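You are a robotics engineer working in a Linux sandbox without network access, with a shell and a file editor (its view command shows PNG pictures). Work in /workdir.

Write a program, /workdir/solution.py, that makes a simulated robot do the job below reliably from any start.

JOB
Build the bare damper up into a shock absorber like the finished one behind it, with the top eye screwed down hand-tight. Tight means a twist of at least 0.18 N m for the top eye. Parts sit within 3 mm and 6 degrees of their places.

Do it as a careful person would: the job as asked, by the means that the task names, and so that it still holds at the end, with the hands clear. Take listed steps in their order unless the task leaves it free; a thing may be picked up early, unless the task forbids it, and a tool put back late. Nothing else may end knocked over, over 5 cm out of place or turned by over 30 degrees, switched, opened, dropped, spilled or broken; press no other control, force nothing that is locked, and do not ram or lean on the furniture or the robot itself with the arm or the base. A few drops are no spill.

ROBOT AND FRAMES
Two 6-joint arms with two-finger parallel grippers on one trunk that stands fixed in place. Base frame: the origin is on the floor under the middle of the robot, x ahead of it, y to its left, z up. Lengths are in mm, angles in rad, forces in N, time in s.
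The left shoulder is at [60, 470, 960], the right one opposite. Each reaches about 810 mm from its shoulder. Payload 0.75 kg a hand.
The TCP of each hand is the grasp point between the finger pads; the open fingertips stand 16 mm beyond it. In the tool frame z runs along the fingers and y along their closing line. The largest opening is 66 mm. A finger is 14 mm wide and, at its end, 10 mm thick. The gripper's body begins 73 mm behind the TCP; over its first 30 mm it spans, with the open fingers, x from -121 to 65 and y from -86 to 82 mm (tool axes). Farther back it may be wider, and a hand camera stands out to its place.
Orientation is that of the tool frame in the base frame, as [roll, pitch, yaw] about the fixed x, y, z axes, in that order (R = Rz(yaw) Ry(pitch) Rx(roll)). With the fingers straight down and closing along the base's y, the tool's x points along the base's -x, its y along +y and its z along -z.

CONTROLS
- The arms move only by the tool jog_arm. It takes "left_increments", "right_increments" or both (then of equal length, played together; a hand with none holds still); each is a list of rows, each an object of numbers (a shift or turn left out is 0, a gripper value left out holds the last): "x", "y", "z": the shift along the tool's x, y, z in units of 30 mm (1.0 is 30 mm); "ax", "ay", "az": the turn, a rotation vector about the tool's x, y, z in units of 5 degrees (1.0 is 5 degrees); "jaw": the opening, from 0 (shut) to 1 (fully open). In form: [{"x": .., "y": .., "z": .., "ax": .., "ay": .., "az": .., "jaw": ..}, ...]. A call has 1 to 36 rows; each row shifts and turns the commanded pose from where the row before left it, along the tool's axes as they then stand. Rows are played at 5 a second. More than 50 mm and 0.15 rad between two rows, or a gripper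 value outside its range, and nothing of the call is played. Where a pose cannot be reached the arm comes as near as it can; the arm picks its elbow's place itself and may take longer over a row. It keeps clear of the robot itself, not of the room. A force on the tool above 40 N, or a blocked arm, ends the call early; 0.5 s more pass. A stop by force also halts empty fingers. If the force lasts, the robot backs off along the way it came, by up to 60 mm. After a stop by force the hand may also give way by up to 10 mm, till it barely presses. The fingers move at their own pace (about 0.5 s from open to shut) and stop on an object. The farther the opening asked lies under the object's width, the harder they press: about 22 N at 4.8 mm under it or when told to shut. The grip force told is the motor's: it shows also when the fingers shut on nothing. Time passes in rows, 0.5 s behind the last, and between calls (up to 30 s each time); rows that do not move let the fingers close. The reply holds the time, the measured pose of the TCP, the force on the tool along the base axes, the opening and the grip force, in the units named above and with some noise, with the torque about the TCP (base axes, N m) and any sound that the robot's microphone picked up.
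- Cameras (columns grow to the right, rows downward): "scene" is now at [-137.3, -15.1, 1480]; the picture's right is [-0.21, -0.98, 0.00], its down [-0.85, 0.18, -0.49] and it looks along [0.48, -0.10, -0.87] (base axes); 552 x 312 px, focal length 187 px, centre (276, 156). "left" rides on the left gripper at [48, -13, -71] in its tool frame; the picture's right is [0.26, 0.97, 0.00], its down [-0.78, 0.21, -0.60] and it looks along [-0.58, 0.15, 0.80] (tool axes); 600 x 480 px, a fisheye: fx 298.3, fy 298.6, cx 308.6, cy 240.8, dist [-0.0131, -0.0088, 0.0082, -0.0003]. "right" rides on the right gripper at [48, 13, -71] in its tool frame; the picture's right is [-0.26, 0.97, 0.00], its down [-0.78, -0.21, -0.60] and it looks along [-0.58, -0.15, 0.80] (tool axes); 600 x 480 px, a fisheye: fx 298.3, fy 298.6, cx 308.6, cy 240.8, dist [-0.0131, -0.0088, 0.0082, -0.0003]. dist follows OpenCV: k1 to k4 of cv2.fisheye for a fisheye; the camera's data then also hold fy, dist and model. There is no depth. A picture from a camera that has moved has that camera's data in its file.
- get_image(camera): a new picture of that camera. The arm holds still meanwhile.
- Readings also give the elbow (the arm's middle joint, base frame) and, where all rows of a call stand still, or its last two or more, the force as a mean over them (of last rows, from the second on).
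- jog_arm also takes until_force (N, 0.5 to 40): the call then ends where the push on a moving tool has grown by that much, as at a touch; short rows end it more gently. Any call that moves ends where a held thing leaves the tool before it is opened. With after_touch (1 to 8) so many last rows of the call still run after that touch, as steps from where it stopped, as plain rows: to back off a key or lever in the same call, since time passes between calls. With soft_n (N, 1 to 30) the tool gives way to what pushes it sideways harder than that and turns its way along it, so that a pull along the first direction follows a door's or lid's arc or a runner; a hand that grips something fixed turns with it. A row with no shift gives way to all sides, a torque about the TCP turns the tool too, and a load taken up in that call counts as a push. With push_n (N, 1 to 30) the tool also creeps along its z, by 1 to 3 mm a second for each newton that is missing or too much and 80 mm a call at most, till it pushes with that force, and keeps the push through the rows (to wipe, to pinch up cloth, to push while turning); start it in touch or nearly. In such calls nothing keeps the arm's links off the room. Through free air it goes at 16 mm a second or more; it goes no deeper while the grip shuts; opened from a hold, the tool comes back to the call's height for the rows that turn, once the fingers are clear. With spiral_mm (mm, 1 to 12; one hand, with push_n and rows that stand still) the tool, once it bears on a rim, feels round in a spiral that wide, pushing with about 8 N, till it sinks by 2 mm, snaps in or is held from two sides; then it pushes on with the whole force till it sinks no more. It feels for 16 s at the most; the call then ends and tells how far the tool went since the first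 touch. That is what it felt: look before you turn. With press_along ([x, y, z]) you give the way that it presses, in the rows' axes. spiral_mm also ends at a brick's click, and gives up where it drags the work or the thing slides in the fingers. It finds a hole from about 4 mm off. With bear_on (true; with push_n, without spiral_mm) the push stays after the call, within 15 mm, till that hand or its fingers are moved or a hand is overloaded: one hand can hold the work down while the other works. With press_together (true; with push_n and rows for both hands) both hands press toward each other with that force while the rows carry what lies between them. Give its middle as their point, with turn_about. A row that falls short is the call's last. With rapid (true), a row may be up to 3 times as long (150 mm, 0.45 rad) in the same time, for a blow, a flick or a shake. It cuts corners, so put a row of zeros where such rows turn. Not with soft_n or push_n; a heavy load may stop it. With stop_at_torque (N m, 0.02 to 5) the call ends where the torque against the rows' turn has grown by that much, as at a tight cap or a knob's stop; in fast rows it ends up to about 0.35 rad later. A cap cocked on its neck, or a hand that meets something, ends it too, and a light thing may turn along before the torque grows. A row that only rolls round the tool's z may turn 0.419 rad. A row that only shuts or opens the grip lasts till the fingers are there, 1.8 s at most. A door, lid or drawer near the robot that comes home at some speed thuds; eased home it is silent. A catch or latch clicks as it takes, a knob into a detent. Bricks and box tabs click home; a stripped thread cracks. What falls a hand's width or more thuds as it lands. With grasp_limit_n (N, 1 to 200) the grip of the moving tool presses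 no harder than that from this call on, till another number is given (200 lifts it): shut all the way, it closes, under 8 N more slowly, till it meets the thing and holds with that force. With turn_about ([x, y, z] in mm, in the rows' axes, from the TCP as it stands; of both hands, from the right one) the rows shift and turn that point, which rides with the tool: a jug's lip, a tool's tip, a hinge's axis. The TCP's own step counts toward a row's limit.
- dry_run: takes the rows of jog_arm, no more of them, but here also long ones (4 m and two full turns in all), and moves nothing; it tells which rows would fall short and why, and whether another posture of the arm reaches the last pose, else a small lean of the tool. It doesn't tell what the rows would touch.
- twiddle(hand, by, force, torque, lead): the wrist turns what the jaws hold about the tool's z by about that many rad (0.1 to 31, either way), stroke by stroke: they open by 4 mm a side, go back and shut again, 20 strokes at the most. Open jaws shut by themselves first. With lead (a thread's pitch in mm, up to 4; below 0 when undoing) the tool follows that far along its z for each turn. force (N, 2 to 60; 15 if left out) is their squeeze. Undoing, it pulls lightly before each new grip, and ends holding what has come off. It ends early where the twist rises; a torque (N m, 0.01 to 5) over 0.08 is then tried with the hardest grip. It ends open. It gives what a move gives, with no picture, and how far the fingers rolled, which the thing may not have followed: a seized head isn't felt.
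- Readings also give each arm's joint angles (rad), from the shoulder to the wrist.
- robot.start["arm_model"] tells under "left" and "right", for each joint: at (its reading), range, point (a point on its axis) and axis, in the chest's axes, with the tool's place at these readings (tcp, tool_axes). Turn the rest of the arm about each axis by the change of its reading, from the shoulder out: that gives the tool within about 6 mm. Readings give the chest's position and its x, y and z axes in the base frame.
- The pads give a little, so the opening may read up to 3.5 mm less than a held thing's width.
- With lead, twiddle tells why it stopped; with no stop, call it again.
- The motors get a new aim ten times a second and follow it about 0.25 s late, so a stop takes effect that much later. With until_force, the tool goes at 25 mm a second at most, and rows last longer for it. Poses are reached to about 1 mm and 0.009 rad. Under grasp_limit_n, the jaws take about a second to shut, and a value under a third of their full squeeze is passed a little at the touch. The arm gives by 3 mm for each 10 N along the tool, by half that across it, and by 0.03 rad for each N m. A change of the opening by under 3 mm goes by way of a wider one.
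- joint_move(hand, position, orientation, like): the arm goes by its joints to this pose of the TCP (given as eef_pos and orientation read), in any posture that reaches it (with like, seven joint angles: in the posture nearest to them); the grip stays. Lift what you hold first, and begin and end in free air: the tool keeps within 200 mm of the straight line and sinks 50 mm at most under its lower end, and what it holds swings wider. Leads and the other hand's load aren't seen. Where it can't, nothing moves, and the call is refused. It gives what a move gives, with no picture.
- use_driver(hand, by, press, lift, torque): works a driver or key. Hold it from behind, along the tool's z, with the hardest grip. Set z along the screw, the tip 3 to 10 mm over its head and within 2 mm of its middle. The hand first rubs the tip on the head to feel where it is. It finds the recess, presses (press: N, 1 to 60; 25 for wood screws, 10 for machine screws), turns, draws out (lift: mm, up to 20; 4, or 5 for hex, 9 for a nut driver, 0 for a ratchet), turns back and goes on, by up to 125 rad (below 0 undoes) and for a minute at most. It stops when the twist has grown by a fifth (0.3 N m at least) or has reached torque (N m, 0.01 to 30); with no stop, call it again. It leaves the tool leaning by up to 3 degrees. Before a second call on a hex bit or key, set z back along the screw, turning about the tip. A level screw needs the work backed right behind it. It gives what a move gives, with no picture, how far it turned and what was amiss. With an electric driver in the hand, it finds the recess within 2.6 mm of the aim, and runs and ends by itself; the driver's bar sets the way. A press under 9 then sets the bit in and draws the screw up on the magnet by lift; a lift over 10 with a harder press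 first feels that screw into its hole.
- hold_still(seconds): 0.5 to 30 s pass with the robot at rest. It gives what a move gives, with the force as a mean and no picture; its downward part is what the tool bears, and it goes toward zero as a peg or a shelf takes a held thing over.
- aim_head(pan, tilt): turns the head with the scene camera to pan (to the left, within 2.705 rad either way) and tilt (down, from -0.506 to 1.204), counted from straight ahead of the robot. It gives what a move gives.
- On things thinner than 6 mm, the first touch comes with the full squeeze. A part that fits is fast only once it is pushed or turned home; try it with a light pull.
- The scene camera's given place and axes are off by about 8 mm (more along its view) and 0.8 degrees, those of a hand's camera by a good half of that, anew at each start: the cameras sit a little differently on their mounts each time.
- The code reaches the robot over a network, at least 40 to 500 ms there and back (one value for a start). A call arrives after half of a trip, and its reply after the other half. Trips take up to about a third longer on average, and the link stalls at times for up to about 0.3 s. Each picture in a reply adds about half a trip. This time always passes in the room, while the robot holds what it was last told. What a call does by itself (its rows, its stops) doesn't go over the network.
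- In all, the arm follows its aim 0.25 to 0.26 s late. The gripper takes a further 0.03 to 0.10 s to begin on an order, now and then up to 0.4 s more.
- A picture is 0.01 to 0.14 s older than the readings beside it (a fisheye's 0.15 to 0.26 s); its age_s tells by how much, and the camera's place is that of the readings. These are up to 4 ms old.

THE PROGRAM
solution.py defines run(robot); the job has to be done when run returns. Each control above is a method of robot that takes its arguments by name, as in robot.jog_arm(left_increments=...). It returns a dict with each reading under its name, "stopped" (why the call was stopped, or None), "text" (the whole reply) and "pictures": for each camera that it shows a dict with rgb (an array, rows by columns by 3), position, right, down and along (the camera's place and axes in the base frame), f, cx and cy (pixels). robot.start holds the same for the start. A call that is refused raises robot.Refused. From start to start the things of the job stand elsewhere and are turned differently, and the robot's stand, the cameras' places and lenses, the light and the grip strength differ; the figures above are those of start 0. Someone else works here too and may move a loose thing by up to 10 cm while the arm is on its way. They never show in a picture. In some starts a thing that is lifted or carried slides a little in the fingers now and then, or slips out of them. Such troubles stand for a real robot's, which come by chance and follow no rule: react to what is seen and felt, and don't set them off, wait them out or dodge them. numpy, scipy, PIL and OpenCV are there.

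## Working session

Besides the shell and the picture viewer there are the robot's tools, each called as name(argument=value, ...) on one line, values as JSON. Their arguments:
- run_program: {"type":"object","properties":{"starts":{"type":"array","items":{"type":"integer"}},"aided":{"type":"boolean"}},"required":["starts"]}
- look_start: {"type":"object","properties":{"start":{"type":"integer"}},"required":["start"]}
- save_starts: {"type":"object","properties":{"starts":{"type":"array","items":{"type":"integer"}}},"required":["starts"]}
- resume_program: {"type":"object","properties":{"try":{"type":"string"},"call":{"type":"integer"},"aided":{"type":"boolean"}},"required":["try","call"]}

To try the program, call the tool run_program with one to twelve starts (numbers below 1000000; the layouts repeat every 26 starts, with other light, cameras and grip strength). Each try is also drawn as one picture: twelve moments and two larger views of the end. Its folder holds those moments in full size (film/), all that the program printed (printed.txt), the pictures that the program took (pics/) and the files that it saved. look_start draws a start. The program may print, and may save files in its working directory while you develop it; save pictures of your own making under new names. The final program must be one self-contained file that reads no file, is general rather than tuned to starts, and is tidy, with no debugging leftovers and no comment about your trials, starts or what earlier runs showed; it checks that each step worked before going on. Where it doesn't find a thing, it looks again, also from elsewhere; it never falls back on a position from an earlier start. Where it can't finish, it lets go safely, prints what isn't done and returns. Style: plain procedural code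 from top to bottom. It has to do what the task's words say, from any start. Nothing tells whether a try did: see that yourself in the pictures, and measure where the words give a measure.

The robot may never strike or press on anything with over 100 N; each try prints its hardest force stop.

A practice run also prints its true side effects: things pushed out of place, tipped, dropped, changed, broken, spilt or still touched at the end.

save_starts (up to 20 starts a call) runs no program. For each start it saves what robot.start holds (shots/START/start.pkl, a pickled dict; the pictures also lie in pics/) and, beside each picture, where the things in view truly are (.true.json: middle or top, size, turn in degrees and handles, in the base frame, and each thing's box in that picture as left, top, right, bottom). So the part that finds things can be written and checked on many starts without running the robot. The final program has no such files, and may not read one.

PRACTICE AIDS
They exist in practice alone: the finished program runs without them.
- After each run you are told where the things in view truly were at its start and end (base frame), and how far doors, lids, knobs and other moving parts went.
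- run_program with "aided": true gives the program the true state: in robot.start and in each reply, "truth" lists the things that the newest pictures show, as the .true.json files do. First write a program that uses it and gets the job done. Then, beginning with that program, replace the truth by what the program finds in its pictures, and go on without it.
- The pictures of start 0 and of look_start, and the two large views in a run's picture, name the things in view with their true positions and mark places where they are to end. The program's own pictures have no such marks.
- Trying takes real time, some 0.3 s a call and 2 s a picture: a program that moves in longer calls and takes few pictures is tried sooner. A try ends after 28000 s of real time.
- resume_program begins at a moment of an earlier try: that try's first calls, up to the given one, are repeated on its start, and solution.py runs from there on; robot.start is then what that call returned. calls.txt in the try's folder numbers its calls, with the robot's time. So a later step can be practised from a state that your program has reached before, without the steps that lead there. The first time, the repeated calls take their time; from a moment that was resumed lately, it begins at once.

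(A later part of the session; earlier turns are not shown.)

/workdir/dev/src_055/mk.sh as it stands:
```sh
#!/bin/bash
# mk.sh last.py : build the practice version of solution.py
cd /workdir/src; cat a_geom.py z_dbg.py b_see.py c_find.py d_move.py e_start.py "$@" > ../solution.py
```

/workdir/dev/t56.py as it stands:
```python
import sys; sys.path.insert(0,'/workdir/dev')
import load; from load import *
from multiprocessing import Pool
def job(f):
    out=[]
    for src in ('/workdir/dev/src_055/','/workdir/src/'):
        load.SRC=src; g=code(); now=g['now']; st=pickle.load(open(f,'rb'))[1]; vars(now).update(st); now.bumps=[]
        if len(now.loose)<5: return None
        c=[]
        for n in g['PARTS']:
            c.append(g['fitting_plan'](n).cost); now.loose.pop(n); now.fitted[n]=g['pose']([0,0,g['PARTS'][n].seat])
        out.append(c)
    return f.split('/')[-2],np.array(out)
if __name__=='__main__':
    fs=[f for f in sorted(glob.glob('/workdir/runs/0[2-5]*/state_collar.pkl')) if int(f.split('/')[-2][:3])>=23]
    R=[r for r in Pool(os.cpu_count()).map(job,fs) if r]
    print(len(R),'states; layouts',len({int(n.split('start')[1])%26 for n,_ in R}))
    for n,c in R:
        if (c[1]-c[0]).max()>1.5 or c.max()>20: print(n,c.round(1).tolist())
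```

```bash
cd /workdir; cat src/g_screw.py src/h_run.py src/z_dbg.py src/p_lib.py; cat dev/load.py; diff -r dev/src_055 src
```

```text
# ---------------------------------------------------------------- screwing the top eye down

EYE_HOME = PARTS["cap"].seat + PARTS["cap"].height
TIGHT = 0.42  # N m beyond the wrist's own friction: well over the 0.18 asked, as the reading is rough
STROKE_END = 1.6  # the wrist's angle where a stroke ends


def around_eye(hand, heading, rise=0):
    """The tool pose with the fingers upright on either side of the top eye's ring."""
    foot = now.damper[:3, 3] + (EYE_HOME + 3 + rise) * Z
    return leaned(hand, holding_pose("top eye", foot, 0, heading), foot + 32 * Z)


def roll(hand, angle, step, sink=0, **options):
    """Turn the wrist alone, while the hand sinks a little. True if it went all the way."""
    start = now.command[hand]
    lower = start + joints_for(hand, raised(tool_pose(hand), -sink)) - read_joints(hand)
    postures = np.linspace(lower, lower + [0, 0, 0, 0, 0, angle], int(abs(angle) / step) + 2)
    frames = [chain(joints)[-1] for joints in (start, *postures[1:])]
    now.command[hand] = postures[-1]
    rows = [row(twist_of(inverse(first) @ second)) for first, second in zip(frames, frames[1:])]
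    return jog(hand, rows + [row()] * 3, **options)


def twist_felt(hand):
    """The torque against the wrist's turning clockwise, its own friction included."""
    return -np.array(now.reading[hand + "_torque"]) @ chain(read_joints(hand))[-1][:3, 2]


def tighten(hand, friction):
    """Turn on by small steps. True once the twist is that of a tight eye."""
    for step in range(16):
        roll(hand, 0.05, 0.06)
        note("  tighten", read_joints(hand)[5], twist_felt(hand), friction, opening(hand))  # DBG
        twist = twist_felt(hand) - friction
        if twist > TIGHT:
            print(f"The top eye stands a twist of {twist:.2f} N m.")
            return True
        if step > 3 and twist < 0.1:
            break
    return False


def grip_eye(hand):
    """Lower the open fingers round the top eye and shut them on its flat sides. True if they hold it so."""
    for _ in range(3):
        if now.adrift[hand]:
            glide(hand, raised(tool_pose(hand), 12), free=False)
            anchor(hand)
        heading = bearing(-tool_pose(hand)[:, 0])
        miss = tool_pose(hand)[:3, 3] - around_eye(hand, heading)[:3, 3]
        if np.hypot(*miss[:2]) > 2.5 or abs(miss[2]) > 5:
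            glide(hand, around_eye(hand, heading, 10))
            glide(hand, around_eye(hand, heading), 3)
        set_fingers(hand, 0)
        say(hand, "shut")  # DBG
        width = opening(hand)
        if 16 < width < 25:
            return True
        set_fingers(hand, 56)
        if width < 16:
            break
        roll(hand, -np.sign(read_joints(hand)[5]) * np.pi / 2, 0.4)
    return False


def turn_eye(hand, way, strokes):
    """Turn the top eye by half turns, down (way 1) or up (way -1), and lift the hand off it.

    Gives the number of strokes after which it was tight, or 0.
    """
    eye = now.damper @ now.fitted["top eye"]
    heading = min(bearing(eye[:, 0]) + np.array([0, np.pi]),
                  key=lambda heading: abs(joints_for(hand, around_eye(hand, heading))[5] + way))
    travel(hand, around_eye(hand, heading, 35), 56)
    roll(hand, -0.1, 0.2)
    roll(hand, 0.1, 0.06)
    friction, tight_after = max(twist_felt(hand), 0.08), 0
    note("friction", twist_felt(hand))  # DBG
    for stroke in range(1, strokes + 1):
        if not grip_eye(hand):
            break
        angle = way * STROKE_END - read_joints(hand)[5]
        if way > 0:
            ran = roll(hand, angle, 0.15, sink=2 if stroke == 1 else 0.6, stop_at_torque=0.22)
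            say(hand, "turn")  # DBG
            if (not ran or twist_felt(hand) - friction > 0.2) and tighten(hand, friction):
                tight_after = stroke
        else:
            roll(hand, angle, 0.15, sink=-0.6)
        set_fingers(hand, 56)
        if tight_after:
            break
        if way * read_joints(hand)[5] > 0.3:
            roll(hand, -way * np.pi, 0.4)
    glide(hand, raised(tool_pose(hand), 45), 12, free=False)
    return tight_after


def screw_down():
    """Screw the top eye down till it is tight, and see that it then sits on the cap."""
    hand = min(SIDE, key=lambda hand: np.linalg.norm(now.damper[:3, 3] - shoulder(hand) - now.errors[hand][6:9]))
    for _ in range(3):
        strokes = turn_eye(hand, 1, 16)
        frame = find_on_damper(hand, "top eye", EYE_HOME)
        if frame is None:
            install("top eye")
            continue
        now.fitted["top eye"] = frame
        if strokes and seated("top eye", frame, EYE_HOME):
            return
        if strokes:
            print("The top eye is stuck before it is down; it is undone and started anew.")
            turn_eye(hand, -1, strokes + 1)
    raise Unfinished("the top eye does not get tight on the cap")


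# ---------------------------------------------------------------- the job

def clear_hands():
    """Put down what is still held, and take both hands away from the work."""
    for _ in range(3):
        try:
            if now.held:
                put_back()
        except (Unfinished, now.robot.Refused) as trouble:
            print("The part in the hand was not put back:", trouble)
            if now.held:
                heed_bump(now.held.hand)
    for hand in SIDE:
        if now.damper is not None and not now.held:
            park(hand)


def run(robot):
    begin(robot)
    to_do = [f"fit the {name}" for name in PARTS] + ["screw the top eye down"]
    try:
        survey()
        for name in PARTS:
            checkpoint(name)  # DBG
            install(name)
            to_do.pop(0)
        checkpoint("screw")  # DBG
        screw_down()
        print("The shock absorber is built and its top eye is tight.")
    except (Unfinished, robot.Refused) as trouble:
        print(f"Stopped, as {trouble}. Not done: {', '.join(to_do)}.")
    finally:  # DBG
        dump()  # DBG
    clear_hands()
import pickle, time, os  # DBG
np.set_printoptions(precision=2, suppress=True, linewidth=170)  # DBG
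DEG = np.array([1, 1, 1, 57.3, 57.3, 57.3])  # DBG
VIEWS = []; LOG = open('log.txt', 'w') if __name__ != 'builtins' else None  # DBG
def note(*a):  # DBG
    print("%5.1f" % getattr(now, "reading", {}).get("clock", 0), *[("%.2f" % v if isinstance(v, (float, np.floating)) else v) for v in a], file=LOG, flush=True)  # DBG
def keep_view(view):  # DBG
    view["n"] = len(VIEWS); view["marks"] = []; view["opening"] = opening(view["hand"]) if "hand" in view else 0; VIEWS.append(view)  # DBG
    view["mount"] = now.mount.get(view.get("hand"))  # DBG
    view["state"] = {k: pickle.loads(pickle.dumps(getattr(now, k))) for k in ("damper", "fitted", "loose", "held", "errors", "doubt", "finished") if hasattr(now, k)}  # DBG
    note("picture", view["n"], view.get("hand"))  # DBG
def overlay(view, shape, frame):  # DBG
    eye = carry(inverse(frame), view["pose"][:3, 3]); P = outline(shape, eye)[0]; P = P[~hidden(shape, P, eye)]  # DBG
    view.get("marks", []).append(project(view, carry(inverse(view["pose"]) @ frame, P)).astype(np.float32))  # DBG
def dump():  # DBG
    pickle.dump([{k: v for k, v in w.items() if k not in ("soft", "cues", "free")} for w in VIEWS], open("views.pkl", "wb"))  # DBG
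def extras(r):  # DBG
    return {k: v for k, v in r.items() if not any(w in k for w in ("eef_pos", "orientation", "left_", "right_", "chest", "head pan", "text", "pictures", "clock", "stopped", "truth", "joints allow", "taken"))}  # DBG
class Counted:  # DBG
    def __init__(s, robot, n=0): s.robot, s.n, s.start, s.Refused = robot, n, robot.start, robot.Refused  # DBG
    def __getattr__(s, name):  # DBG
        def call(**kw):  # DBG
            s.n += 1; r = getattr(s.robot, name)(**kw)  # DBG
            if r.get("truth") and name == "get_image": note("  truth", [(t["name"].split()[-1], t["centre"], t["yaw"], t["tilt"]) for t in r["truth"] if t["name"].endswith(WATCH[0])])  # DBG
            if "heard" in r: note("  HEARD", r["heard"])  # DBG
            return r  # DBG
        return call  # DBG
WATCH = ["top eye"]  # DBG
def checkpoint(tag):  # DBG
    note("checkpoint", tag, "call", now.robot.n)  # DBG
    if tag in PARTS: WATCH[0] = tag  # DBG
    pickle.dump((now.robot.n, {k: v for k, v in vars(now).items() if k not in ("robot", "views")}), open("state_%s.pkl" % tag.split()[-1], "wb"))  # DBG
def restore(robot, path):  # DBG
    n, state = pickle.load(open(path, "rb")); vars(now).update(state); now.robot = Counted(robot, n)  # DBG
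VERBOSE = False  # DBG
def say(hand, tag):  # DBG
    r = now.reading; t = tool_pose(hand)  # DBG
    note(tag, "tool", t[:3, 3] - now.damper[:3, 3], "lean", np.degrees(t[:2, 2]), "q5 %.2f" % read_joints(hand)[5], "F", r[hand + "_contact_force"], "twist", twist_felt(hand), "w", opening(hand), [(t["centre"], t["yaw"]) for t in r.get("truth", []) if t["name"] == "top eye"])  # DBG
import pickle, re, sys, json, numpy as np, glob, os
SRC='/workdir/src/'
def code(extra=('f_work.py','g_screw.py')):
    g={}
    exec(''.join(open(SRC+f).read() for f in ('a_geom.py','z_dbg.py','b_see.py','c_find.py','d_move.py','e_start.py')+tuple(extra)),g); return g
def views(g,run):
    V=pickle.load(open(f'/workdir/runs/{run}/views.pkl','rb')); cv2=g['cv2']
    for v in V:
        v['soft']=cv2.GaussianBlur(16*np.sqrt(v['rgb'].astype(np.float32)+8),(0,0),0.6)
        v['free']=g['clear_of_fingers'](v,v['mount'],v['opening']) if v.get('hand') else np.ones(v['rgb'].shape[:2],np.float32)
        v['screens']=[]
    return V
def truth(start):
    out={}
    for f in glob.glob(f'/workdir/shots/{start%26}/**/*.true.json',recursive=True):
        d=json.load(open(f))
        for t in (d if isinstance(d,list) else d.get('things',[])): out[t['name']]=t
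    return out
diff -r dev/src_055/d_move.py src/d_move.py
22a23,26
> def deck_clearance(points):
>     return np.maximum(points[:, 0] - DECK_EDGE, points[:, 2] - DECK_TOP).min()
> 
> 
27c31
<     return min(np.maximum(aside, above).min(), np.maximum(points[:, 0] - DECK_EDGE, points[:, 2] - DECK_TOP).min())
---
>     return min(np.maximum(aside, above).min(), deck_clearance(points))
189c193
<         if not tries_left or now.reading["stopped"] and not now.held:
---
>         if not tries_left or any(word in str(now.reading["stopped"]) for word in ("force", "blocked")):
257c261,264
<     """How bad a pose is that the hand comes down to from rise above it; one where it was held up before is bad."""
---
>     """How bad a pose is that the hand comes down to from rise above it; one where it was held up before is bad.
> 
>     The robot guards its deck by the joints' readings, so the hand must also be clear of it as they place it.
>     """
263c270,271
<                carry(tool, np.vstack([HAND_BULK, CAMERA_BULK]))[:, 2].min() - TABLE)
---
>                carry(tool, np.vstack([HAND_BULK, CAMERA_BULK]))[:, 2].min() - TABLE,
>                deck_clearance(carry(pose(shoulder(hand)) @ chain(joints)[-1] @ inverse(tool), points)))
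268,270c276,278
<     return (IMPOSSIBLE * (leeway < 0 or room < 3) + (max(22 - room, 0) / 7) ** 2 + 6 * max(0.25 - leeway, 0)
<             + 4 * stretch + max(strayed - WORK_AREA, 0) / 20 + 0.5 * abs(joints[3]) + 0.15 * abs(joints[5])
<             + 30 * bumps)
---
>     return (IMPOSSIBLE * (leeway < 0 or room < 3 or bumps > 1) + 30 * bumps + (max(22 - room, 0) / 7) ** 2
>             + 6 * max(0.25 - leeway, 0) + 4 * stretch + max(strayed - WORK_AREA, 0) / 20
>             + 0.5 * abs(joints[3]) + 0.15 * abs(joints[5]))
diff -r dev/src_055/f_work.py src/f_work.py
96a97,103
> def setting_grip():
>     """How the held part lies in the fingers, leaving aside any spin about its own axis."""
>     if now.held.name in DISCS:
>         return now.held.taken
>     return now.held.pose @ pose(axes=turn(-twist_of(inverse(now.held.taken) @ now.held.pose)[5] * Z))
> 
> 
98c105
<     """Set the held part on the table with this rest, in the handiest of these frames."""
---
>     """Set the held part on the table with this rest in the handiest of these frames, or else as it was taken."""
100,102c107,114
<     grip = now.held.taken if name in DISCS else now.held.pose
<     tool = setting_pose(hand, name, grip, rest, frames)[1]
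<     frame = tool @ grip @ inverse(rest)
---
>     cost, tool = setting_pose(hand, name, setting_grip(), rest, frames)
>     if cost >= IMPOSSIBLE:
>         rest = now.rest[name]
>         cost, tool = setting_pose(hand, name, setting_grip(), rest, frames + free_frames())
>         note("=== put down as taken", name, cost)  # DBG
>     if cost >= IMPOSSIBLE:
>         raise Unfinished(f"there is no room to put the {name} down")
>     frame = tool @ setting_grip() @ inverse(rest)
106c118,120
<         tool = frame @ rest @ inverse(now.held.pose)
---
>         corrected = frame @ rest @ inverse(setting_grip())
>         if awkwardness(hand, corrected, 35, grip_gap(name), pillars()) < IMPOSSIBLE:
>             tool = corrected
109a124
>     note("put down", name, miss, cost)  # DBG
111c126
<         raise Unfinished(f"the {name} does not get down to the table")
---
>         raise Blocked(hand)
369c384
<     """Stand the held part where it last stood on the table."""
---
>     """Stand the held part where it last stood on the table, if the grip allows."""
diff -r dev/src_055/h_run.py src/h_run.py
5,9c5,12
<     try:
<         if now.held:
<             put_back()
<     except (Unfinished, now.robot.Refused) as trouble:
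<         print("The part in the hand was not put back:", trouble)
---
>     for _ in range(3):
>         try:
>             if now.held:
>                 put_back()
>         except (Unfinished, now.robot.Refused) as trouble:
>             print("The part in the hand was not put back:", trouble)
>             if now.held:
>                 heed_bump(now.held.hand)
Only in src: p_guard.py
Only in src: p_lay.py
```

```bash
cd /workdir; nproc; sed -i 's/vars(now).update(st); now.bumps=\[\]/vars(now).update(st); now.bumps=[]; now.rest={n:g["STANDING"] for n in g["PARTS"]}/' dev/t56.py; time timeout 550 python3 dev/t56.py 2>&1 | tail -60
```

```text
2
67 states; layouts 26
030_start16 [[0.3, 1.6, 0.5, 3.8, 2.2], [0.3, 1.6, 0.5, 5.4, 2.2]]
042_start140 [[2000.4, 1.4, 1.1, 2.6, 6.6], [2000.4, 1.4, 1.1, 2.6, 6.6]]
043_start140 [[2000.4, 1.4, 1.1, 2.6, 6.6], [2000.4, 1.4, 1.1, 2.6, 6.6]]
044_start140 [[2000.4, 1.5, 1.1, 2.5, 6.6], [2000.4, 1.5, 1.1, 2.5, 6.6]]
058_start176 [[0.0, 0.6, 0.0, 1.8, 0.5], [0.3, 2.8, 0.0, 1.8, 0.5]]
real	3m57.006s
user	7m15.605s
sys	0m10.446s
```

```bash
cd /workdir; cat src/c_find.py; sed -n 1,140p src/b_see.py
```

```text
# ---------------------------------------------------------------- the parts and where they are

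FINGER_END = (3, 0, 9)  # the middle of the pads' ends, in the tool frame
# For each part in the order of fitting: its radius and height; the height of its foot over the table once it is
# fitted (seat) and where it meets a narrow fit on its way down (gate); and for its grip the height of the
# fingertips over its foot, the point of the tool that lies on its axis, and the widths that may then be read.
PARTS = {
    "collar": SimpleNamespace(radius=25.5, height=18, seat=44, gate=116, tips=-1, pad=FINGER_END, widths=(31, 53)),
    "bump stop": SimpleNamespace(radius=13, height=22, seat=116, gate=192, tips=5, pad=FINGER_END, widths=(20, 28)),
    "spring": SimpleNamespace(radius=24.5, height=115, seat=52, gate=137, tips=80, pad=FINGER_END, widths=(42, 51)),
    "cap": SimpleNamespace(radius=25.5, height=18, seat=161, gate=192, tips=5, pad=FINGER_END, widths=(46, 53)),
    "top eye": SimpleNamespace(radius=18, height=48, seat=185, gate=193, tips=18, pad=(0, 0, 3), widths=(16, 33)),
}
HEADINGS = {"spring": np.arange(8) * np.pi / 4, "top eye": np.arange(6) * np.pi / 6}
ON_TABLE = np.diag([3, 3, 1, 0.004, 0.004, 0.25])
DISCS = ("collar", "cap")
PART_RANGE = 340  # what lies farther from the damper belongs to other work, however much it may look like a part
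# A loose part's pose is now.loose[name] @ now.rest[name]: an upright pose, and how it stands or lies on that.
STANDING = np.eye(4)


def tipped(angle, waist, height, roll=0):
    """The rest of a part tipped by angle, foot toward x, with the point at waist on its axis at this height."""
    return pose(height * Z, turn(-angle * Y)) @ pose(-waist * Z, turn(roll * Z))


UPSIDE_DOWN = tipped(np.pi, 9, 9)
CLOCK = np.arange(12) * np.pi / 6
# The rests that a part may have after a fall. With each: the headings in which it then looks different, and a
# credit for a rest that shows more edges than the standing part, as these are harder to match by chance.
FALLEN = {
    "collar": [(UPSIDE_DOWN, (0,), -0.26)],
    "bump stop": [(tipped(np.pi / 2, 11, 13), CLOCK[:6] - np.pi / 2, 0)],
    "spring": [(tipped(np.pi / 2, 58, 24.5, roll), (CLOCK - np.pi) / 2, 0) for roll in CLOCK[::3]],
    "cap": [(UPSIDE_DOWN, (0,), 0.26), (tipped(np.pi / 2, 12, 25.5), CLOCK, 0)],
    "top eye": [(tipped(np.pi / 2, 32.5, 11, -np.pi / 2), CLOCK, 0)],
}


def lies(rest):
    return rest[2, 2] < 0.5


def ends(name):
    """Points round the foot and the top of a part."""
    return np.vstack([ring(PARTS[name].radius, height) for height in (0, PARTS[name].height)])


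def pillars(without=None):
    """Everything on the table as upright cylinders: rows of x, y, radius and the height of the top."""
    things = [(now.damper, *size) for size in ((50, 10), (22, 44), (15, 116), (5, ROD_TIP))]
    things += [(now.damper, PARTS[name].radius, PARTS[name].seat + PARTS[name].height) for name in now.fitted]
    for name, frame in now.loose.items():
        if name != without:
            points = carry(now.rest[name], ends(name))
            things.append((frame, np.hypot(points[:, 0], points[:, 1]).max(), points[:, 2].max()))
    for frame in now.finished:
        things += [(frame, 30, 235), (frame, 55, 10)]
        things += [(frame @ pose((-58, y, 0)), 16, 32) for y in range(-40, 41, 20)]
    return np.array([(*frame[:2, 3], radius, frame[2, 3] + top) for frame, radius, top in things])


def room_at(place, without=None):
    """How far the nearest thing's side is from this place on the table."""
    things = pillars(without)
    return (np.linalg.norm(things[:, :2] - place[:2], axis=1) - things[:, 2]).min()


def screens(without=None):
    """The solids that may hide a part from a camera."""
    return [solid for x, y, radius, top in pillars(without) if top > TABLE + 40
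            for solid in placed(pose((x, y, 0)), post(radius, TABLE, top, "core"))]


def in_sight(view, frame, name):
    """The share of the part's outline that the view would show if it were at frame."""
    points = carry(frame, ends(name))
    free = sample(view["free"], project(view, carry(inverse(view["pose"]), points)))
    return (free * ~hidden(screens(name), points, view["pose"][:3, 3])).mean()


def fit_part(name, views, frame, rest, headings=(0,)):
    """Fit a part near frame in the views that show it best. Gives the corrected frame and how well it fits."""
    def merit(view):
        return in_sight(view, frame @ rest, name) / np.linalg.norm(view["pose"][:3, 3] - frame[:3, 3])

    views = [dict(view, screens=screens(name)) for view in sorted(views, key=merit)[-2:]]
    distance = np.linalg.norm(views[-1]["pose"][:3, 3] - frame[:3, 3])
    widths = (8, 5, 3, 2, 1.5, 1, 0.8) if distance < 220 else (3, 2, 1.5, 1, 0.8)
    guesses = [frame @ pose(axes=turn(heading * Z)) for heading in headings]
    found, score, _ = best_fit(views, placed(rest, SHAPES[name]), guesses, ON_TABLE, widths)
    overlay(views[-1], SHAPES[name], found @ rest)  # DBG
    return pose(found[:3, 3], turn(bearing(found[:, 0]) * Z)), score - 0.04 * max(abs(found[2, 3] - TABLE) - 2.5, 0)


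def candidates(name, views, centre, span, may_lie):
    """Where the part's colours show: (frame, how well they fit, its rest there, the headings to try)."""
    found = [(*hit, STANDING, HEADINGS.get(name, (0,))) for hit in search(views, PROBES[name], centre, span, 6)]
    if may_lie:
        for frame, colour in search(views, LYING_PROBES.get(name, PROBES[name]), centre, span, 2):
            found += [(frame, colour + credit, rest, headings) for rest, headings, credit in FALLEN[name]]
    return sorted(found, key=lambda candidate: -candidate[1])


def best_match(name, views, centre, span, may_lie=True, least=0.9):
    """The likeliest find of a part within span of centre, or None: (frame, rest, the parts it was mistaken for)."""
    best = None
    for frame, colour, rest, headings in candidates(name, views, centre, span, may_lie):
        rivals = [other for other, at in now.loose.items()
                  if other != name and np.linalg.norm(at[:2, 3] - frame[:2, 3]) < 25]
        in_range = np.linalg.norm(frame[:3, 3] - now.damper[:3, 3]) < PART_RANGE
        if in_range and colour > 0.3 and colour / 2 + 0.85 > least and (rivals or room_at(frame[:3, 3], name) > 0):
            found, score = fit_part(name, views, frame, rest, headings)
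            note("  candidate", name, rest[2, 2], found[:3, 3], np.degrees(bearing(found[:, 0])), colour, score)  # DBG
            if score > 0.45 and colour / 2 + score > least:
                if all(score > fit_part(other, views, now.loose[other], now.rest[other])[1] for other in rivals):
                    best, least = (pose([*found[:2, 3], TABLE], found[:3, :3]), rest, rivals), colour / 2 + score
    return best


def forget(name):
    now.last_seen[name] = now.loose.pop(name)[:3, 3]


def locate(name, views, centre, span, **options):
    """Find a part within span of centre and note its pose. True if the views show it."""
    match = best_match(name, views, centre, span, **options)
    if match:
        now.loose[name], now.rest[name], mistaken = match
        for other in mistaken:
            forget(other)
    return bool(match)


# ---------------------------------------------------------------- shapes
# A shape is a list of (kind, pose, data): solids that hide things, and edges that show in a picture.

def curve(points, kind="edge"):
    return [(kind, np.eye(4), (points, unit(np.gradient(points, axis=0))))]


def line(start, end):
    count = max(3, int(np.linalg.norm(np.subtract(end, start)) / 2.5))
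    return curve(np.linspace(start, end, 2 * count + 1)[1::2])


def ring(radius, height):
    angles = np.linspace(0, 2 * np.pi, int(2.5 * radius) + 4, endpoint=False)
    return np.column_stack([radius * np.cos(angles), radius * np.sin(angles), height + 0 * angles])


def rim(radius, height):
    return curve(ring(radius, height))


def post(radius, bottom, top, kind="post"):
    return [(kind, pose((bottom + top) / 2 * Z), (radius, (top - bottom) / 2))]


def disc(radius, bottom, top):
    return post(radius, bottom, top) + rim(radius, bottom) + rim(radius, top)


def block(half_x, half_y, bottom, top):
    return [("block", pose((bottom + top) / 2 * Z), np.array([half_x, half_y, (top - bottom) / 2]))]


def polygon(corners, height):
    return [edge for k in range(len(corners)) for edge in line([*corners[k - 1], height], [*corners[k], height])]


def placed(frame, shape):
    return [(kind, frame @ own, data) for kind, own, data in shape]


def coil():
    turns = np.linspace(0, COIL_TURNS[-1], 260)
    angles = 2 * np.pi * turns
    heights = np.interp(turns, COIL_TURNS, COIL_HEIGHTS)
    return curve(np.column_stack([COIL_RADIUS * np.cos(angles), COIL_RADIUS * np.sin(angles), heights]), "wire")


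COIL_RADIUS, WIRE_RADIUS = 21.4, 2.8
COIL_TURNS, COIL_HEIGHTS = (0, 0.8, 6.7, 7.5), (3, 7.9, 108.3, 113.2)
ROD_TIP = 192.0
PLATE = [(-35, -42), (35, -42), (35, 42), (-35, 42)]
DAMPER = (block(35, 42, 0, 6.5) + polygon(PLATE, 0) + polygon(PLATE, 6.5) + block(16, 12, 7, 33)
          + [edge for x in (-23, 23) for y in (-30, 30) for edge in placed(pose((x, y, 0)), rim(7, 9))]
          + disc(22, 41, 44) + disc(15, 44, 113) + post(12, 113, 116, "core") + disc(5, 116, ROD_TIP))
EYE_RING = pose(32.5 * Z, turn(np.pi / 2 * X))
NUT = [(10.4 * np.cos(k * np.pi / 3), 10.4 * np.sin(k * np.pi / 3)) for k in range(6)]
SHAPES = {
    "collar": disc(25.4, 0, 7.5) + disc(18.2, 7.5, 18) + rim(15.5, 18) + rim(15.5, 0),
    "bump stop": disc(13, 0, 21.3) + rim(5.1, 21.3),
    "spring": coil(),
    "cap": (post(15.2, 0, 6.4, "core") + rim(6.5, 0) + rim(15.2, 0) + rim(17.7, 6.4)
            + disc(25.5, 6.4, 18) + rim(5.3, 18)),
    "top eye": (placed(EYE_RING, disc(15.2, -10, 10) + rim(11.6, -10.7) + rim(11.6, 10.7)) + post(9, 0, 16, "core")
                + polygon(NUT, 0) + [edge for corner in NUT for edge in line([*corner, 0], [*corner, 15.5])]),
}
# Colour probes: (cue, weight, radius, height) of rings about a thing's upright axis.
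PROBES = {
    "damper": [("red", 1, 30, 8), ("red", -1, 66, 0), ("wood", 0.4, 66, 0), ("dark", 0.35, 8, 60),
               ("dark", 0.35, 8, 100), ("red", -0.5, 8, 100), ("red", -0.5, 18, 140)],
    "finished": [("red", 0.6, 36, 8), ("red", 0.5, 18, 80), ("red", 0.5, 18, 140), ("dark", 0.6, 14, 175),
                 ("red", -0.6, 66, 0), ("dark", -0.4, 40, 175)],
    "collar": [("grey", 0.5, 21, 8), ("wood", -0.5, 21, 8), ("wood", 0.7, 35, 8), ("dark", -0.5, 21, 8),
               ("grey", -0.3, 35, 8), ("red", -1, 21, 8)],
    "bump stop": [("yellow", 0.5, 9, 8), ("yellow", 0.5, 9, 18), ("yellow", -0.7, 24, 8)],
    "spring": [("red", 0.5, 18, 18), ("red", 0.5, 18, 60), ("red", 0.5, 18, 100), ("red", -0.5, 42, 60),
               ("dark", -0.5, 8, 60)],
    "cap": [("grey", 0.5, 11, 18), ("grey", 0.5, 21, 18), ("dark", 0.2, 16, 18), ("grey", -0.5, 35, 18),
            ("wood", 0.3, 37, 18), ("red", -1, 35, 18)],
    "top eye": [("wood", -0.3, 5, 18), ("wood", -0.4, 8, 36), ("grey", 0.4, 8, 36), ("wood", 0.7, 27, 36),
                ("yellow", -1, 5, 18), ("red", -1, 5, 18)],
}
LYING_PROBES = {
    "spring": [("red", 0.9, 12, 25), ("red", 0.6, 30, 25), ("red", 1.5, 52, 25), ("red", -1.5, 70, 25)],
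    "top eye": [("dark", 0.3, 8, 21), ("grey", 0.4, 13, 21), ("wood", 0.5, 29, 21), ("yellow", -1, 8, 21),
                ("red", -1, 8, 21)],
}


def hidden(shape, points, eye):
    """Which points lie behind one of the shape's solids, seen from eye."""
    result = np.zeros(len(points), bool)
    for kind, frame, data in shape:
        if kind in ("edge", "wire"):
            continue
        start = (points - frame[:3, 3]) @ frame[:3, :3]
        way = (eye - points) @ frame[:3, :3] + 1e-9
        half = (data if kind == "block" else np.array([1e6, 1e6, data[1]])) - 0.15
        low, high = (-half - start) / way, (half - start) / way
        enter, leave = np.minimum(low, high).max(1), np.maximum(low, high).min(1)
        if kind != "block":
            square = (way[:, :2] ** 2).sum(1)
            middle = -(start[:, :2] * way[:, :2]).sum(1) / square
            depth = middle ** 2 - ((start[:, :2] ** 2).sum(1) - (data[0] - 0.15) ** 2) / square
            chord = np.sqrt(np.maximum(depth, 0))
            enter, leave = np.maximum(enter, middle - chord), np.minimum(leave, middle + chord)
        result |= np.maximum(enter, 0) < np.minimum(leave, 1)
    return result


def outline(shape, eye):
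    """Points on the shape's edges and silhouettes seen from eye, their directions, and which are on red wire."""
    edges = []
    for kind, frame, data in shape:
        local = carry(inverse(frame), eye)
        if kind == "edge":
            edges.append((frame, *data, False))
        elif kind == "wire":
            for along in (data[1], -data[1]):
                across = WIRE_RADIUS * unit(np.cross(along, local - data[0]))
                cosines = unit(data[0] + 1.6 * across - local) @ unit(data[0] - local).T
                bare = ((1 - cosines ** 2) * ((data[0] - local) ** 2).sum(1)).min(1) > WIRE_RADIUS ** 2
                edges.append((frame, (data[0] + across)[bare], along[bare], True))
        elif kind == "post" and np.hypot(*local[:2]) > 1.05 * data[0]:
            for side in (-1, 1):
                foot = turn((bearing(local) + side * np.arccos(data[0] / np.hypot(*local[:2]))) * Z) @ X * data[0]
                edges.append((frame, *line(foot - data[1] * Z, foot + data[1] * Z)[0][2], False))
    return (np.vstack([carry(frame, points) for frame, points, _, _ in edges]),
            np.vstack([along @ frame[:3, :3].T for frame, _, along, _ in edges]),
            np.concatenate([np.full(len(points), red) for _, points, _, red in edges]))


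# ---------------------------------------------------------------- pictures

def project(view, points):
    """The pixels of points given in the camera's axes."""
    across = np.hypot(points[..., 0], points[..., 1]) + 1e-9
    if "dist" in view:
        angle = np.arctan2(across, points[..., 2])
        scale = angle * np.polyval([*view["dist"][::-1], 1], np.minimum(angle, 1.4) ** 2) / across
```

```bash
cd /workdir; cd src && ./mk.sh f_work.py g_screw.py p_lib.py h_run.py p_lay.py; cat p_lib.py; python3 -c "import ast;ast.parse(open('/workdir/solution.py').read())"
```

```text
def say(hand, tag):  # DBG
    r = now.reading; t = tool_pose(hand)  # DBG
    note(tag, "tool", t[:3, 3] - now.damper[:3, 3], "lean", np.degrees(t[:2, 2]), "q5 %.2f" % read_joints(hand)[5], "F", r[hand + "_contact_force"], "twist", twist_felt(hand), "w", opening(hand), [(t["centre"], t["yaw"]) for t in r.get("truth", []) if t["name"] == "top eye"])  # DBG
```

run_program(starts=[176,2,5,9,12,17,22,24], aided=true)

```text
start 176: the program ran to its end; ended at 804 s after 258 calls; force stops 0; side effects: none; picture: runs/060_start176/film.png
truly, at the start (base frame, mm): spring collar middle [254.0, -1.0, 739.0], turned 8.0 degrees; yellow bump stop middle [238.0, -95.0, 741.0], turned -58.0 degrees; red shock spring middle [488.0, -141.0, 787.0], turned -161.0 degrees; black spring cap middle [534.0, 53.0, 739.0], turned 114.0 degrees; top eye middle [364.0, 32.0, 754.0], turned -105.0 degrees
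truly, at the end (base frame, mm): 
spring ok 158
top eye ok 139
spring ok 117
bump stop ok 142
spring ok 161

start 2: the program ran to its end; ended at 451 s after 151 calls; force stops 0; side effects: none; picture: runs/060_start2/film.png
truly, at the start (base frame, mm): spring collar middle [258.0, 138.0, 739.0], turned 12.0 degrees; yellow bump stop middle [433.0, 4.0, 741.0], turned -76.0 degrees; red shock spring middle [304.0, 241.0, 787.0], turned -1.0 degrees; black spring cap middle [369.0, -73.0, 739.0], turned -111.0 degrees; top eye middle [351.0, 165.0, 754.0], turned -53.0 degrees; silver gear shaft middle [370.0, -315.0, 777.0], turned 90.0 degrees; small red-sealed bearing middle [285.0, -315.0, 742.0], turned 90.0 degrees
truly, at the end (base frame, mm): spring collar middle [258.0, 138.0, 739.0], turned 12.0 degrees; yellow bump stop middle [433.0, 4.0, 741.0], turned -76.0 degrees; red shock spring middle [302.0, 242.0, 787.0], turned -149.0 degrees; black spring cap middle [369.0, -73.0, 739.0], turned -111.0 degrees; top eye middle [353.0, 167.0, 744.0], turned -69.0 degrees; brown gear shaft middle [370.0, -379.0, 777.0], turned 90.0 degrees; silver gear shaft middle [370.0, -315.0, 777.0], turned 90.0 degrees; large red-sealed bearing middle [285.0, -379.0, 744.0], turned 90.0 degrees; shaft block middle [325.0, -347.0, 742.0], turned -90.0 degrees; small red-sealed bearing middle [285.0, -315.0, 742.0], turned 90.0 degrees; small silver gear middle [495.0, -420.0, 740.0], turned 70.0 degrees; medium brown gear middle [495.0, -335.0, 740.0], turned -120.0 degrees; large brown gear middle [495.0, -510.0, 740.0], turned -52.0 degrees; long gear tray middle [495.0, -555.0, 735.0], turned -90.0 degrees; large silver gear middle [495.0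, -595.0, 740.0], turned -137.0 degrees
spring ok 117
the top eye has left the fingers
FAILED top eye the fingers do not get hold of the top eye

start 5: the program ran to its end; ended at 139 s after 38 calls; force stops 0; side effects: none; picture: runs/060_start5/film.png
truly, at the start (base frame, mm): spring collar middle [374.0, 224.0, 739.0], turned 176.0 degrees; yellow bump stop middle [454.0, 75.0, 741.0], turned 125.0 degrees; red shock spring middle [422.0, -107.0, 787.0], turned -147.0 degrees; black spring cap middle [290.0, -42.0, 739.0], turned -32.0 degrees; top eye middle [490.0, 189.0, 754.0], turned -83.0 degrees; silver gear shaft middle [370.0, -315.0, 777.0], turned 90.0 degrees; small red-sealed bearing middle [285.0, -315.0, 742.0], turned 90.0 degrees
truly, at the end (base frame, mm): spring collar middle [374.0, 224.0, 739.0], turned 176.0 degrees; yellow bump stop middle [454.0, 75.0, 741.0], turned 125.0 degrees; red shock spring middle [314.0, -90.0, 755.0], turned 85.0 degrees; black spring cap middle [290.0, -39.0, 739.0], turned -32.0 degrees; top eye middle [490.0, 189.0, 754.0], turned -83.0 degrees; brown gear shaft middle [370.0, -379.0, 777.0], turned 90.0 degrees; silver gear shaft middle [370.0, -315.0, 777.0], turned 90.0 degrees; large red-sealed bearing middle [285.0, -379.0, 744.0], turned 90.0 degrees; shaft block middle [325.0, -347.0, 742.0], turned -90.0 degrees; small red-sealed bearing middle [285.0, -315.0, 742.0], turned 90.0 degrees; small silver gear middle [495.0, -420.0, 740.0], turned 70.0 degrees; medium brown gear middle [495.0, -335.0, 740.0], turned -120.0 degrees; large brown gear middle [495.0, -510.0, 740.0], turned -52.0 degrees; long gear tray middle [495.0, -555.0, 735.0], turned -90.0 degrees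; large silver gear middle [495.0, -595.0, 740.0], turned -137.0 degrees
FAILED spring no hand gets at the spring

start 9: the program ran to its end; ended at 228 s after 58 calls; force stops 0; side effects: none; picture: runs/060_start9/film.png
truly, at the start (base frame, mm): spring collar middle [379.0, -39.0, 739.0], turned 10.0 degrees; yellow bump stop middle [315.0, -272.0, 741.0], turned -69.0 degrees; red shock spring middle [462.0, -178.0, 787.0], turned 8.0 degrees; black spring cap middle [402.0, -275.0, 739.0], turned -138.0 degrees; top eye middle [573.0, -146.0, 754.0], turned -19.0 degrees; silver gear shaft middle [420.0, -515.0, 777.0], turned 90.0 degrees; small red-sealed bearing middle [335.0, -515.0, 742.0], turned 90.0 degrees; brown gear shaft middle [420.0, -579.0, 777.0], turned 90.0 degrees; shaft block middle [375.0, -547.0, 742.0], turned -90.0 degrees; large red-sealed bearing middle [335.0, -579.0, 744.0], turned 90.0 degrees
truly, at the end (base frame, mm): spring collar middle [379.0, -39.0, 739.0], turned 10.0 degrees; yellow bump stop middle [315.0, -272.0, 741.0], turned -69.0 degrees; red shock spring middle [669.0, 63.0, 755.0], turned -116.0 degrees; black spring cap middle [402.0, -275.0, 739.0], turned -138.0 degrees; top eye middle [538.0, -143.0, 744.0], turned -8.0 degrees; silver gear shaft middle [420.0, -515.0, 777.0], turned 90.0 degrees; small red-sealed bearing middle [335.0, -515.0, 742.0], turned 90.0 degrees; brown gear shaft middle [420.0, -579.0, 777.0], turned 90.0 degrees; large red-sealed bearing middle [335.0, -579.0, 744.0], turned 90.0 degrees; shaft block middle [375.0, -547.0, 742.0], turned -90.0 degrees; medium brown gear middle [545.0, -535.0, 740.0], turned -120.0 degrees
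FAILED spring the spring is not to be seen

start 12: the program ran to its end; ended at 432 s after 147 calls; force stops 0; side effects: none; picture: runs/060_start12/film.png
truly, at the start (base frame, mm): spring collar middle [558.0, -139.0, 739.0], turned 63.0 degrees; yellow bump stop middle [431.0, -298.0, 741.0], turned 6.0 degrees; red shock spring middle [560.0, 40.0, 787.0], turned -116.0 degrees; black spring cap middle [355.0, -379.0, 739.0], turned -55.0 degrees; top eye middle [341.0, -166.0, 754.0], turned 6.0 degrees; silver gear shaft middle [470.0, -515.0, 777.0], turned 90.0 degrees; small red-sealed bearing middle [385.0, -515.0, 742.0], turned 90.0 degrees; brown gear shaft middle [470.0, -579.0, 777.0], turned 90.0 degrees; shaft block middle [425.0, -547.0, 742.0], turned -90.0 degrees
truly, at the end (base frame, mm): spring collar middle [391.0, 16.0, 739.0], turned 32.0 degrees; yellow bump stop middle [431.0, -298.0, 741.0], turned 6.0 degrees; red shock spring middle [467.0, -84.0, 755.0], turned 70.0 degrees; black spring cap middle [355.0, -379.0, 739.0], turned -55.0 degrees; top eye middle [341.0, -166.0, 754.0], turned 6.0 degrees; silver gear shaft middle [470.0, -515.0, 777.0], turned 90.0 degrees; small red-sealed bearing middle [385.0, -515.0, 742.0], turned 90.0 degrees; brown gear shaft middle [470.0, -579.0, 777.0], turned 90.0 degrees; large red-sealed bearing middle [385.0, -579.0, 744.0], turned 90.0 degrees; shaft block middle [425.0, -547.0, 742.0], turned -90.0 degrees
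FAILED spring the fingers do not get hold of the spring

start 17: the program ran to its end; ended at 258 s after 63 calls; force stops 0; side effects: sh spring on the floor; picture: runs/060_start17/film.png
truly, at the start (base frame, mm): spring collar middle [255.0, -108.0, 739.0], turned 40.0 degrees; yellow bump stop middle [298.0, 35.0, 741.0], turned 72.0 degrees; red shock spring middle [415.0, -10.0, 787.0], turned -86.0 degrees; black spring cap middle [348.0, -210.0, 739.0], turned 152.0 degrees; top eye middle [451.0, -129.0, 754.0], turned 145.0 degrees; silver gear shaft middle [370.0, -465.0, 777.0], turned 90.0 degrees; small red-sealed bearing middle [285.0, -465.0, 742.0], turned 90.0 degrees; brown gear shaft middle [370.0, -529.0, 777.0], turned 90.0 degrees; shaft block middle [325.0, -497.0, 742.0], turned -90.0 degrees; medium brown gear middle [495.0, -485.0, 740.0], turned -120.0 degrees; large red-sealed bearing middle [285.0, -529.0, 744.0], turned 90.0 degrees
truly, at the end (base frame, mm): spring collar middle [255.0, -108.0, 739.0], turned 40.0 degrees; yellow bump stop middle [298.0, 35.0, 741.0], turned 72.0 degrees; red shock spring middle [736.0, 786.0, 25.0], turned -26.0 degrees; black spring cap middle [348.0, -210.0, 739.0], turned 152.0 degrees; top eye middle [451.0, -129.0, 754.0], turned 145.0 degrees; silver gear shaft middle [370.0, -465.0, 777.0], turned 90.0 degrees; brown gear shaft middle [370.0, -529.0, 777.0], turned 90.0 degrees; small red-sealed bearing middle [285.0, -465.0, 742.0], turned 90.0 degrees; shaft block middle [325.0, -497.0, 742.0], turned -90.0 degrees; large red-sealed bearing middle [285.0, -529.0, 744.0], turned 90.0 degrees; medium brown gear middle [495.0, -485.0, 740.0], turned -120.0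 degrees; small silver gear middle [495.0, -570.0, 740.0], turned 70.0 degrees; large brown gear middle [495.0, -660.0, 740.0], turned -52.0 degrees
FAILED spring the spring is not to be seen

start 22: the program ran to its end; ended at 647 s after 218 calls; force stops 0; side effects: none; picture: runs/060_start22/film.png
truly, at the start (base frame, mm): spring collar middle [279.0, -17.0, 739.0], turned 75.0 degrees; yellow bump stop middle [469.0, -65.0, 741.0], turned 135.0 degrees; red shock spring middle [402.0, -7.0, 787.0], turned -93.0 degrees; black spring cap middle [316.0, -319.0, 739.0], turned -176.0 degrees; top eye middle [498.0, 34.0, 754.0], turned 100.0 degrees; silver gear shaft middle [370.0, -515.0, 777.0], turned 90.0 degrees; small red-sealed bearing middle [285.0, -515.0, 742.0], turned 90.0 degrees; brown gear shaft middle [370.0, -579.0, 777.0], turned 90.0 degrees
truly, at the end (base frame, mm): spring collar middle [279.0, -17.0, 739.0], turned 75.0 degrees; yellow bump stop middle [463.0, -87.0, 741.0], turned 132.0 degrees; red shock spring middle [432.0, -38.0, 755.0], turned 123.0 degrees; black spring cap middle [316.0, -319.0, 739.0], turned -176.0 degrees; top eye middle [500.0, 34.0, 754.0], turned 71.0 degrees; silver gear shaft middle [370.0, -515.0, 777.0], turned 90.0 degrees; brown gear shaft middle [370.0, -579.0, 777.0], turned 90.0 degrees; small red-sealed bearing middle [285.0, -515.0, 742.0], turned 90.0 degrees; shaft block middle [325.0, -547.0, 742.0], turned -90.0 degrees; large red-sealed bearing middle [285.0, -579.0, 744.0], turned 90.0 degrees; medium brown gear middle [495.0, -535.0, 740.0], turned -120.0 degrees; small silver gear middle [495.0, -620.0, 740.0], turned 70.0 degrees
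spring ok 178
the left hand is held up on its way
top eye ok 243
FAILED spring the bump stop is not to be seen

start 24: the program ran to its end; ended at 223 s after 59 calls; force stops 0; side effects: none; picture: runs/060_start24/film.png
truly, at the start (base frame, mm): spring collar middle [481.0, -101.0, 739.0], turned -158.0 degrees; yellow bump stop middle [293.0, -144.0, 741.0], turned 113.0 degrees; red shock spring middle [306.0, -208.0, 787.0], turned -86.0 degrees; black spring cap middle [371.0, -320.0, 739.0], turned 88.0 degrees; top eye middle [358.0, 29.0, 754.0], turned -116.0 degrees; silver gear shaft middle [420.0, -465.0, 777.0], turned 90.0 degrees; small red-sealed bearing middle [335.0, -465.0, 742.0], turned 90.0 degrees
truly, at the end (base frame, mm): spring collar middle [481.0, -101.0, 739.0], turned -158.0 degrees; yellow bump stop middle [293.0, -144.0, 741.0], turned 113.0 degrees; red shock spring middle [771.0, -72.0, 755.0], turned 163.0 degrees; black spring cap middle [371.0, -320.0, 739.0], turned 88.0 degrees; top eye middle [358.0, 29.0, 754.0], turned -116.0 degrees; silver gear shaft middle [420.0, -465.0, 777.0], turned 90.0 degrees; brown gear shaft middle [420.0, -529.0, 777.0], turned 90.0 degrees; small red-sealed bearing middle [335.0, -465.0, 742.0], turned 90.0 degrees; large red-sealed bearing middle [335.0, -529.0, 744.0], turned 90.0 degrees; shaft block middle [375.0, -497.0, 742.0], turned -90.0 degrees; medium brown gear middle [545.0, -485.0, 740.0], turned -120.0 degrees; small silver gear middle [545.0, -570.0, 740.0], turned 70.0 degrees
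FAILED spring the spring is not to be seen
```

```bash
cd /workdir; grep -v -E "picture|route|candidate|damper|truth|came down|head:" runs/060_start2/log.txt | sed -n '/=== laid/,$p' | cut -c1-200 | tail -90
```

```text
124.9 === laid spring
130.5 === stand up spring 2.13 left 1.57 left 0.76
143.5 close look spring [-0.53  1.6   1.31  0.    0.    0.4 ] 0.70
147.1 close look spring [-0.84 -0.07 -0.03  0.    0.   -0.02] 0.58
152.8 gripped spring 48.10 28.10
162.2 in hand spring [ -0.52  -2.99  -1.22   0.18   0.5  -19.36] [-41.59   0.03  46.97] 0.55 47.90
167.3 put down spring [ 0.14  0.34 -0.88] 0.32
168.5 === plan spring 0.48 left 0.00 -48.00
175.0 close look collar [ 1.39 -2.19  0.46  0.    0.   -0.26] 0.80
175.0 close look spring [  0.21  -0.25   0.38  -0.    -0.   -50.34] 0.64
178.3 close look spring [ 0.62 -0.41 -0.31  0.    0.   18.25] 0.66
184.5 gripped spring 48.60 27.50
186.8 in hand spring [-0.54  0.27 -0.25 -0.01  0.12 -2.81] [ 3.32  0.37 96.78] 0.68 48.60
191.8 put down spring [-0.03 -0.74 -0.25] 0.03
192.9 === plan top eye 8.10 left 40.00 -144.54
203.3 close look collar [ 0.62  1.39  0.22  0.    0.   -1.1 ] 0.69
203.3 close look top eye [-0.11 -0.84  0.27  0.    0.    1.13] 0.63
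207.0 close look top eye [ 0.28 -0.35  0.96  0.    0.   -0.18] 0.61
213.0 gripped top eye 30.10 27.70
215.8   jog left {} stopped in row 11 (left hand): the held thing left the tool; the commanded pose is now the measured one {}
225.2 === stand up top eye 0.75 left 1.12 left 0.72
234.7 close look collar [ 0.67  0.18 -0.99  0.    0.    0.21] 0.82
234.7 close look top eye [-1.09 -0.48  1.18  0.    0.   -0.29] 0.64
238.2 close look collar [-0.24 -0.99 -0.75  0.    0.   -0.43] 0.73
238.2 close look top eye [ 0.    1.35  0.33  0.    0.   -3.08] 0.62
244.3 gripped top eye 29.40 28.00
254.2 in hand top eye [-0.36 -0.52 -3.68 -0.65  0.46  0.41] [32.86 -0.23 31.05] 0.52 29.40
258.9 put down top eye [ 0.98  0.27 -3.59] 0.69
260.1 === plan top eye 1.12 left 12.00 108.00
274.8 close look collar [-0.97  0.92 -0.25  0.    0.    1.05] 0.82
274.8 close look spring [ 0.76 -1.61 -0.45  0.   -0.    4.07] 0.66
274.8 close look top eye [-0.44  0.96 -2.36 -0.    0.    3.98] 0.44
280.3 close look collar [-0.26  0.29  0.95  0.    0.   -5.39] 0.76
280.3 close look spring [ 0.16 -1.    0.28 -0.   -0.    0.66] 0.61
280.3 close look top eye [ 1.2   0.87 -2.38  0.    0.   -1.05] 0.39
290.0 === plan top eye 1.83 left 12.00 116.24
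299.8 close look collar [-0.95  0.5  -0.13  0.    0.    0.18] 0.81
299.8 close look spring [ 0.91 -1.25 -0.23 -0.   -0.    7.8 ] 0.64
299.8 close look top eye [-0.18 -3.39 -1.24  0.    0.   -3.38] 0.51
305.1 close look collar [-0.49  0.18  0.85  0.    0.   -1.24] 0.76
305.1 close look spring [ 0.53 -0.9   0.25  0.   -0.    5.84] 0.62
305.1 close look top eye [-2.48  0.61 -1.03  0.    0.   -1.63] 0.41
314.9 === plan top eye 1.57 left 12.00 113.27
325.0 close look collar [-0.7   1.3  -0.14  0.    0.   -0.6 ] 0.81
325.0 close look spring [ 0.41 -2.12 -0.14 -0.   -0.    7.23] 0.65
325.0 close look top eye [ 0.94 -3.03 -1.59  0.    0.   -2.02] 0.52
331.1 close look collar [-0.58  0.36  0.54  0.    0.    4.25] 0.75
331.1 close look spring [ 0.71 -1.38 -0.4  -0.   -0.    0.81] 0.61
331.1 close look top eye [-0.08  0.53 -3.07  0.    0.   -0.02] 0.35
341.7 === plan top eye 1.71 left 12.00 114.71
351.9 close look collar [-1.43  1.16 -0.55  0.    0.   -0.86] 0.82
351.9 close look spring [ 1.16 -2.15 -0.48 -0.   -0.    9.43] 0.66
351.9 close look top eye [-4.86 -3.3  -1.75  0.    0.   -2.1 ] 0.53
357.8 close look collar [-0.53  0.66  0.62  0.    0.   -0.09] 0.76
357.8 close look spring [ 0.55 -1.36  0.06  0.   -0.    5.3 ] 0.63
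357.8 close look top eye [-1.75  0.08 -2.25  0.    0.   -1.74] 0.36
369.5 === plan top eye 1.69 left 12.00 114.76
379.4 close look collar [-1.06  0.49  0.05  0.    0.   -1.64] 0.81
379.4 close look spring [ 0.97 -1.47 -0.04  0.   -0.    4.94] 0.65
379.4 close look top eye [ 0.92 -3.   -1.25  0.    0.   -1.59] 0.52
384.6 close look collar [-0.76  0.49  0.59  0.    0.   -0.71] 0.74
384.6 close look spring [ 0.89 -1.68 -0.29  0.   -0.    4.41] 0.62
384.6 close look top eye [-2.39  0.8  -1.45  0.    0.   -2.16] 0.37
395.2 === plan top eye 1.72 left 12.00 115.07
405.1 close look collar [-0.62  1.   -0.62  0.    0.    0.33] 0.82
405.1 close look spring [ 0.54 -1.94 -0.71 -0.   -0.    8.63] 0.64
405.1 close look top eye [ 0.88 -3.46 -1.16  0.    0.   -1.87] 0.52
411.2 close look collar [-0.86  0.73  0.5   0.    0.    0.75] 0.73
411.2 close look spring [ 0.9  -1.87  0.01  0.   -0.    4.77] 0.64
411.2 close look top eye [-2.03  0.98 -1.39  0.    0.   -1.97] 0.40
421.2 === plan top eye 1.68 left 12.00 114.62
431.7 close look collar [-1.36  0.48  0.31  0.    0.   -0.6 ] 0.81
431.7 close look spring [ 1.27 -1.38  0.05  0.   -0.    4.43] 0.64
431.7 close look top eye [ 0.71 -2.99 -1.07  0.    0.   -1.75] 0.52
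438.2 close look collar [-1.23  0.68  0.59  0.    0.   -0.76] 0.76
438.2 close look spring [ 1.3  -1.81 -0.05  0.   -0.    5.48] 0.62
438.2 close look top eye [-0.16  0.65 -1.72  0.    0.   -1.35] 0.40
```

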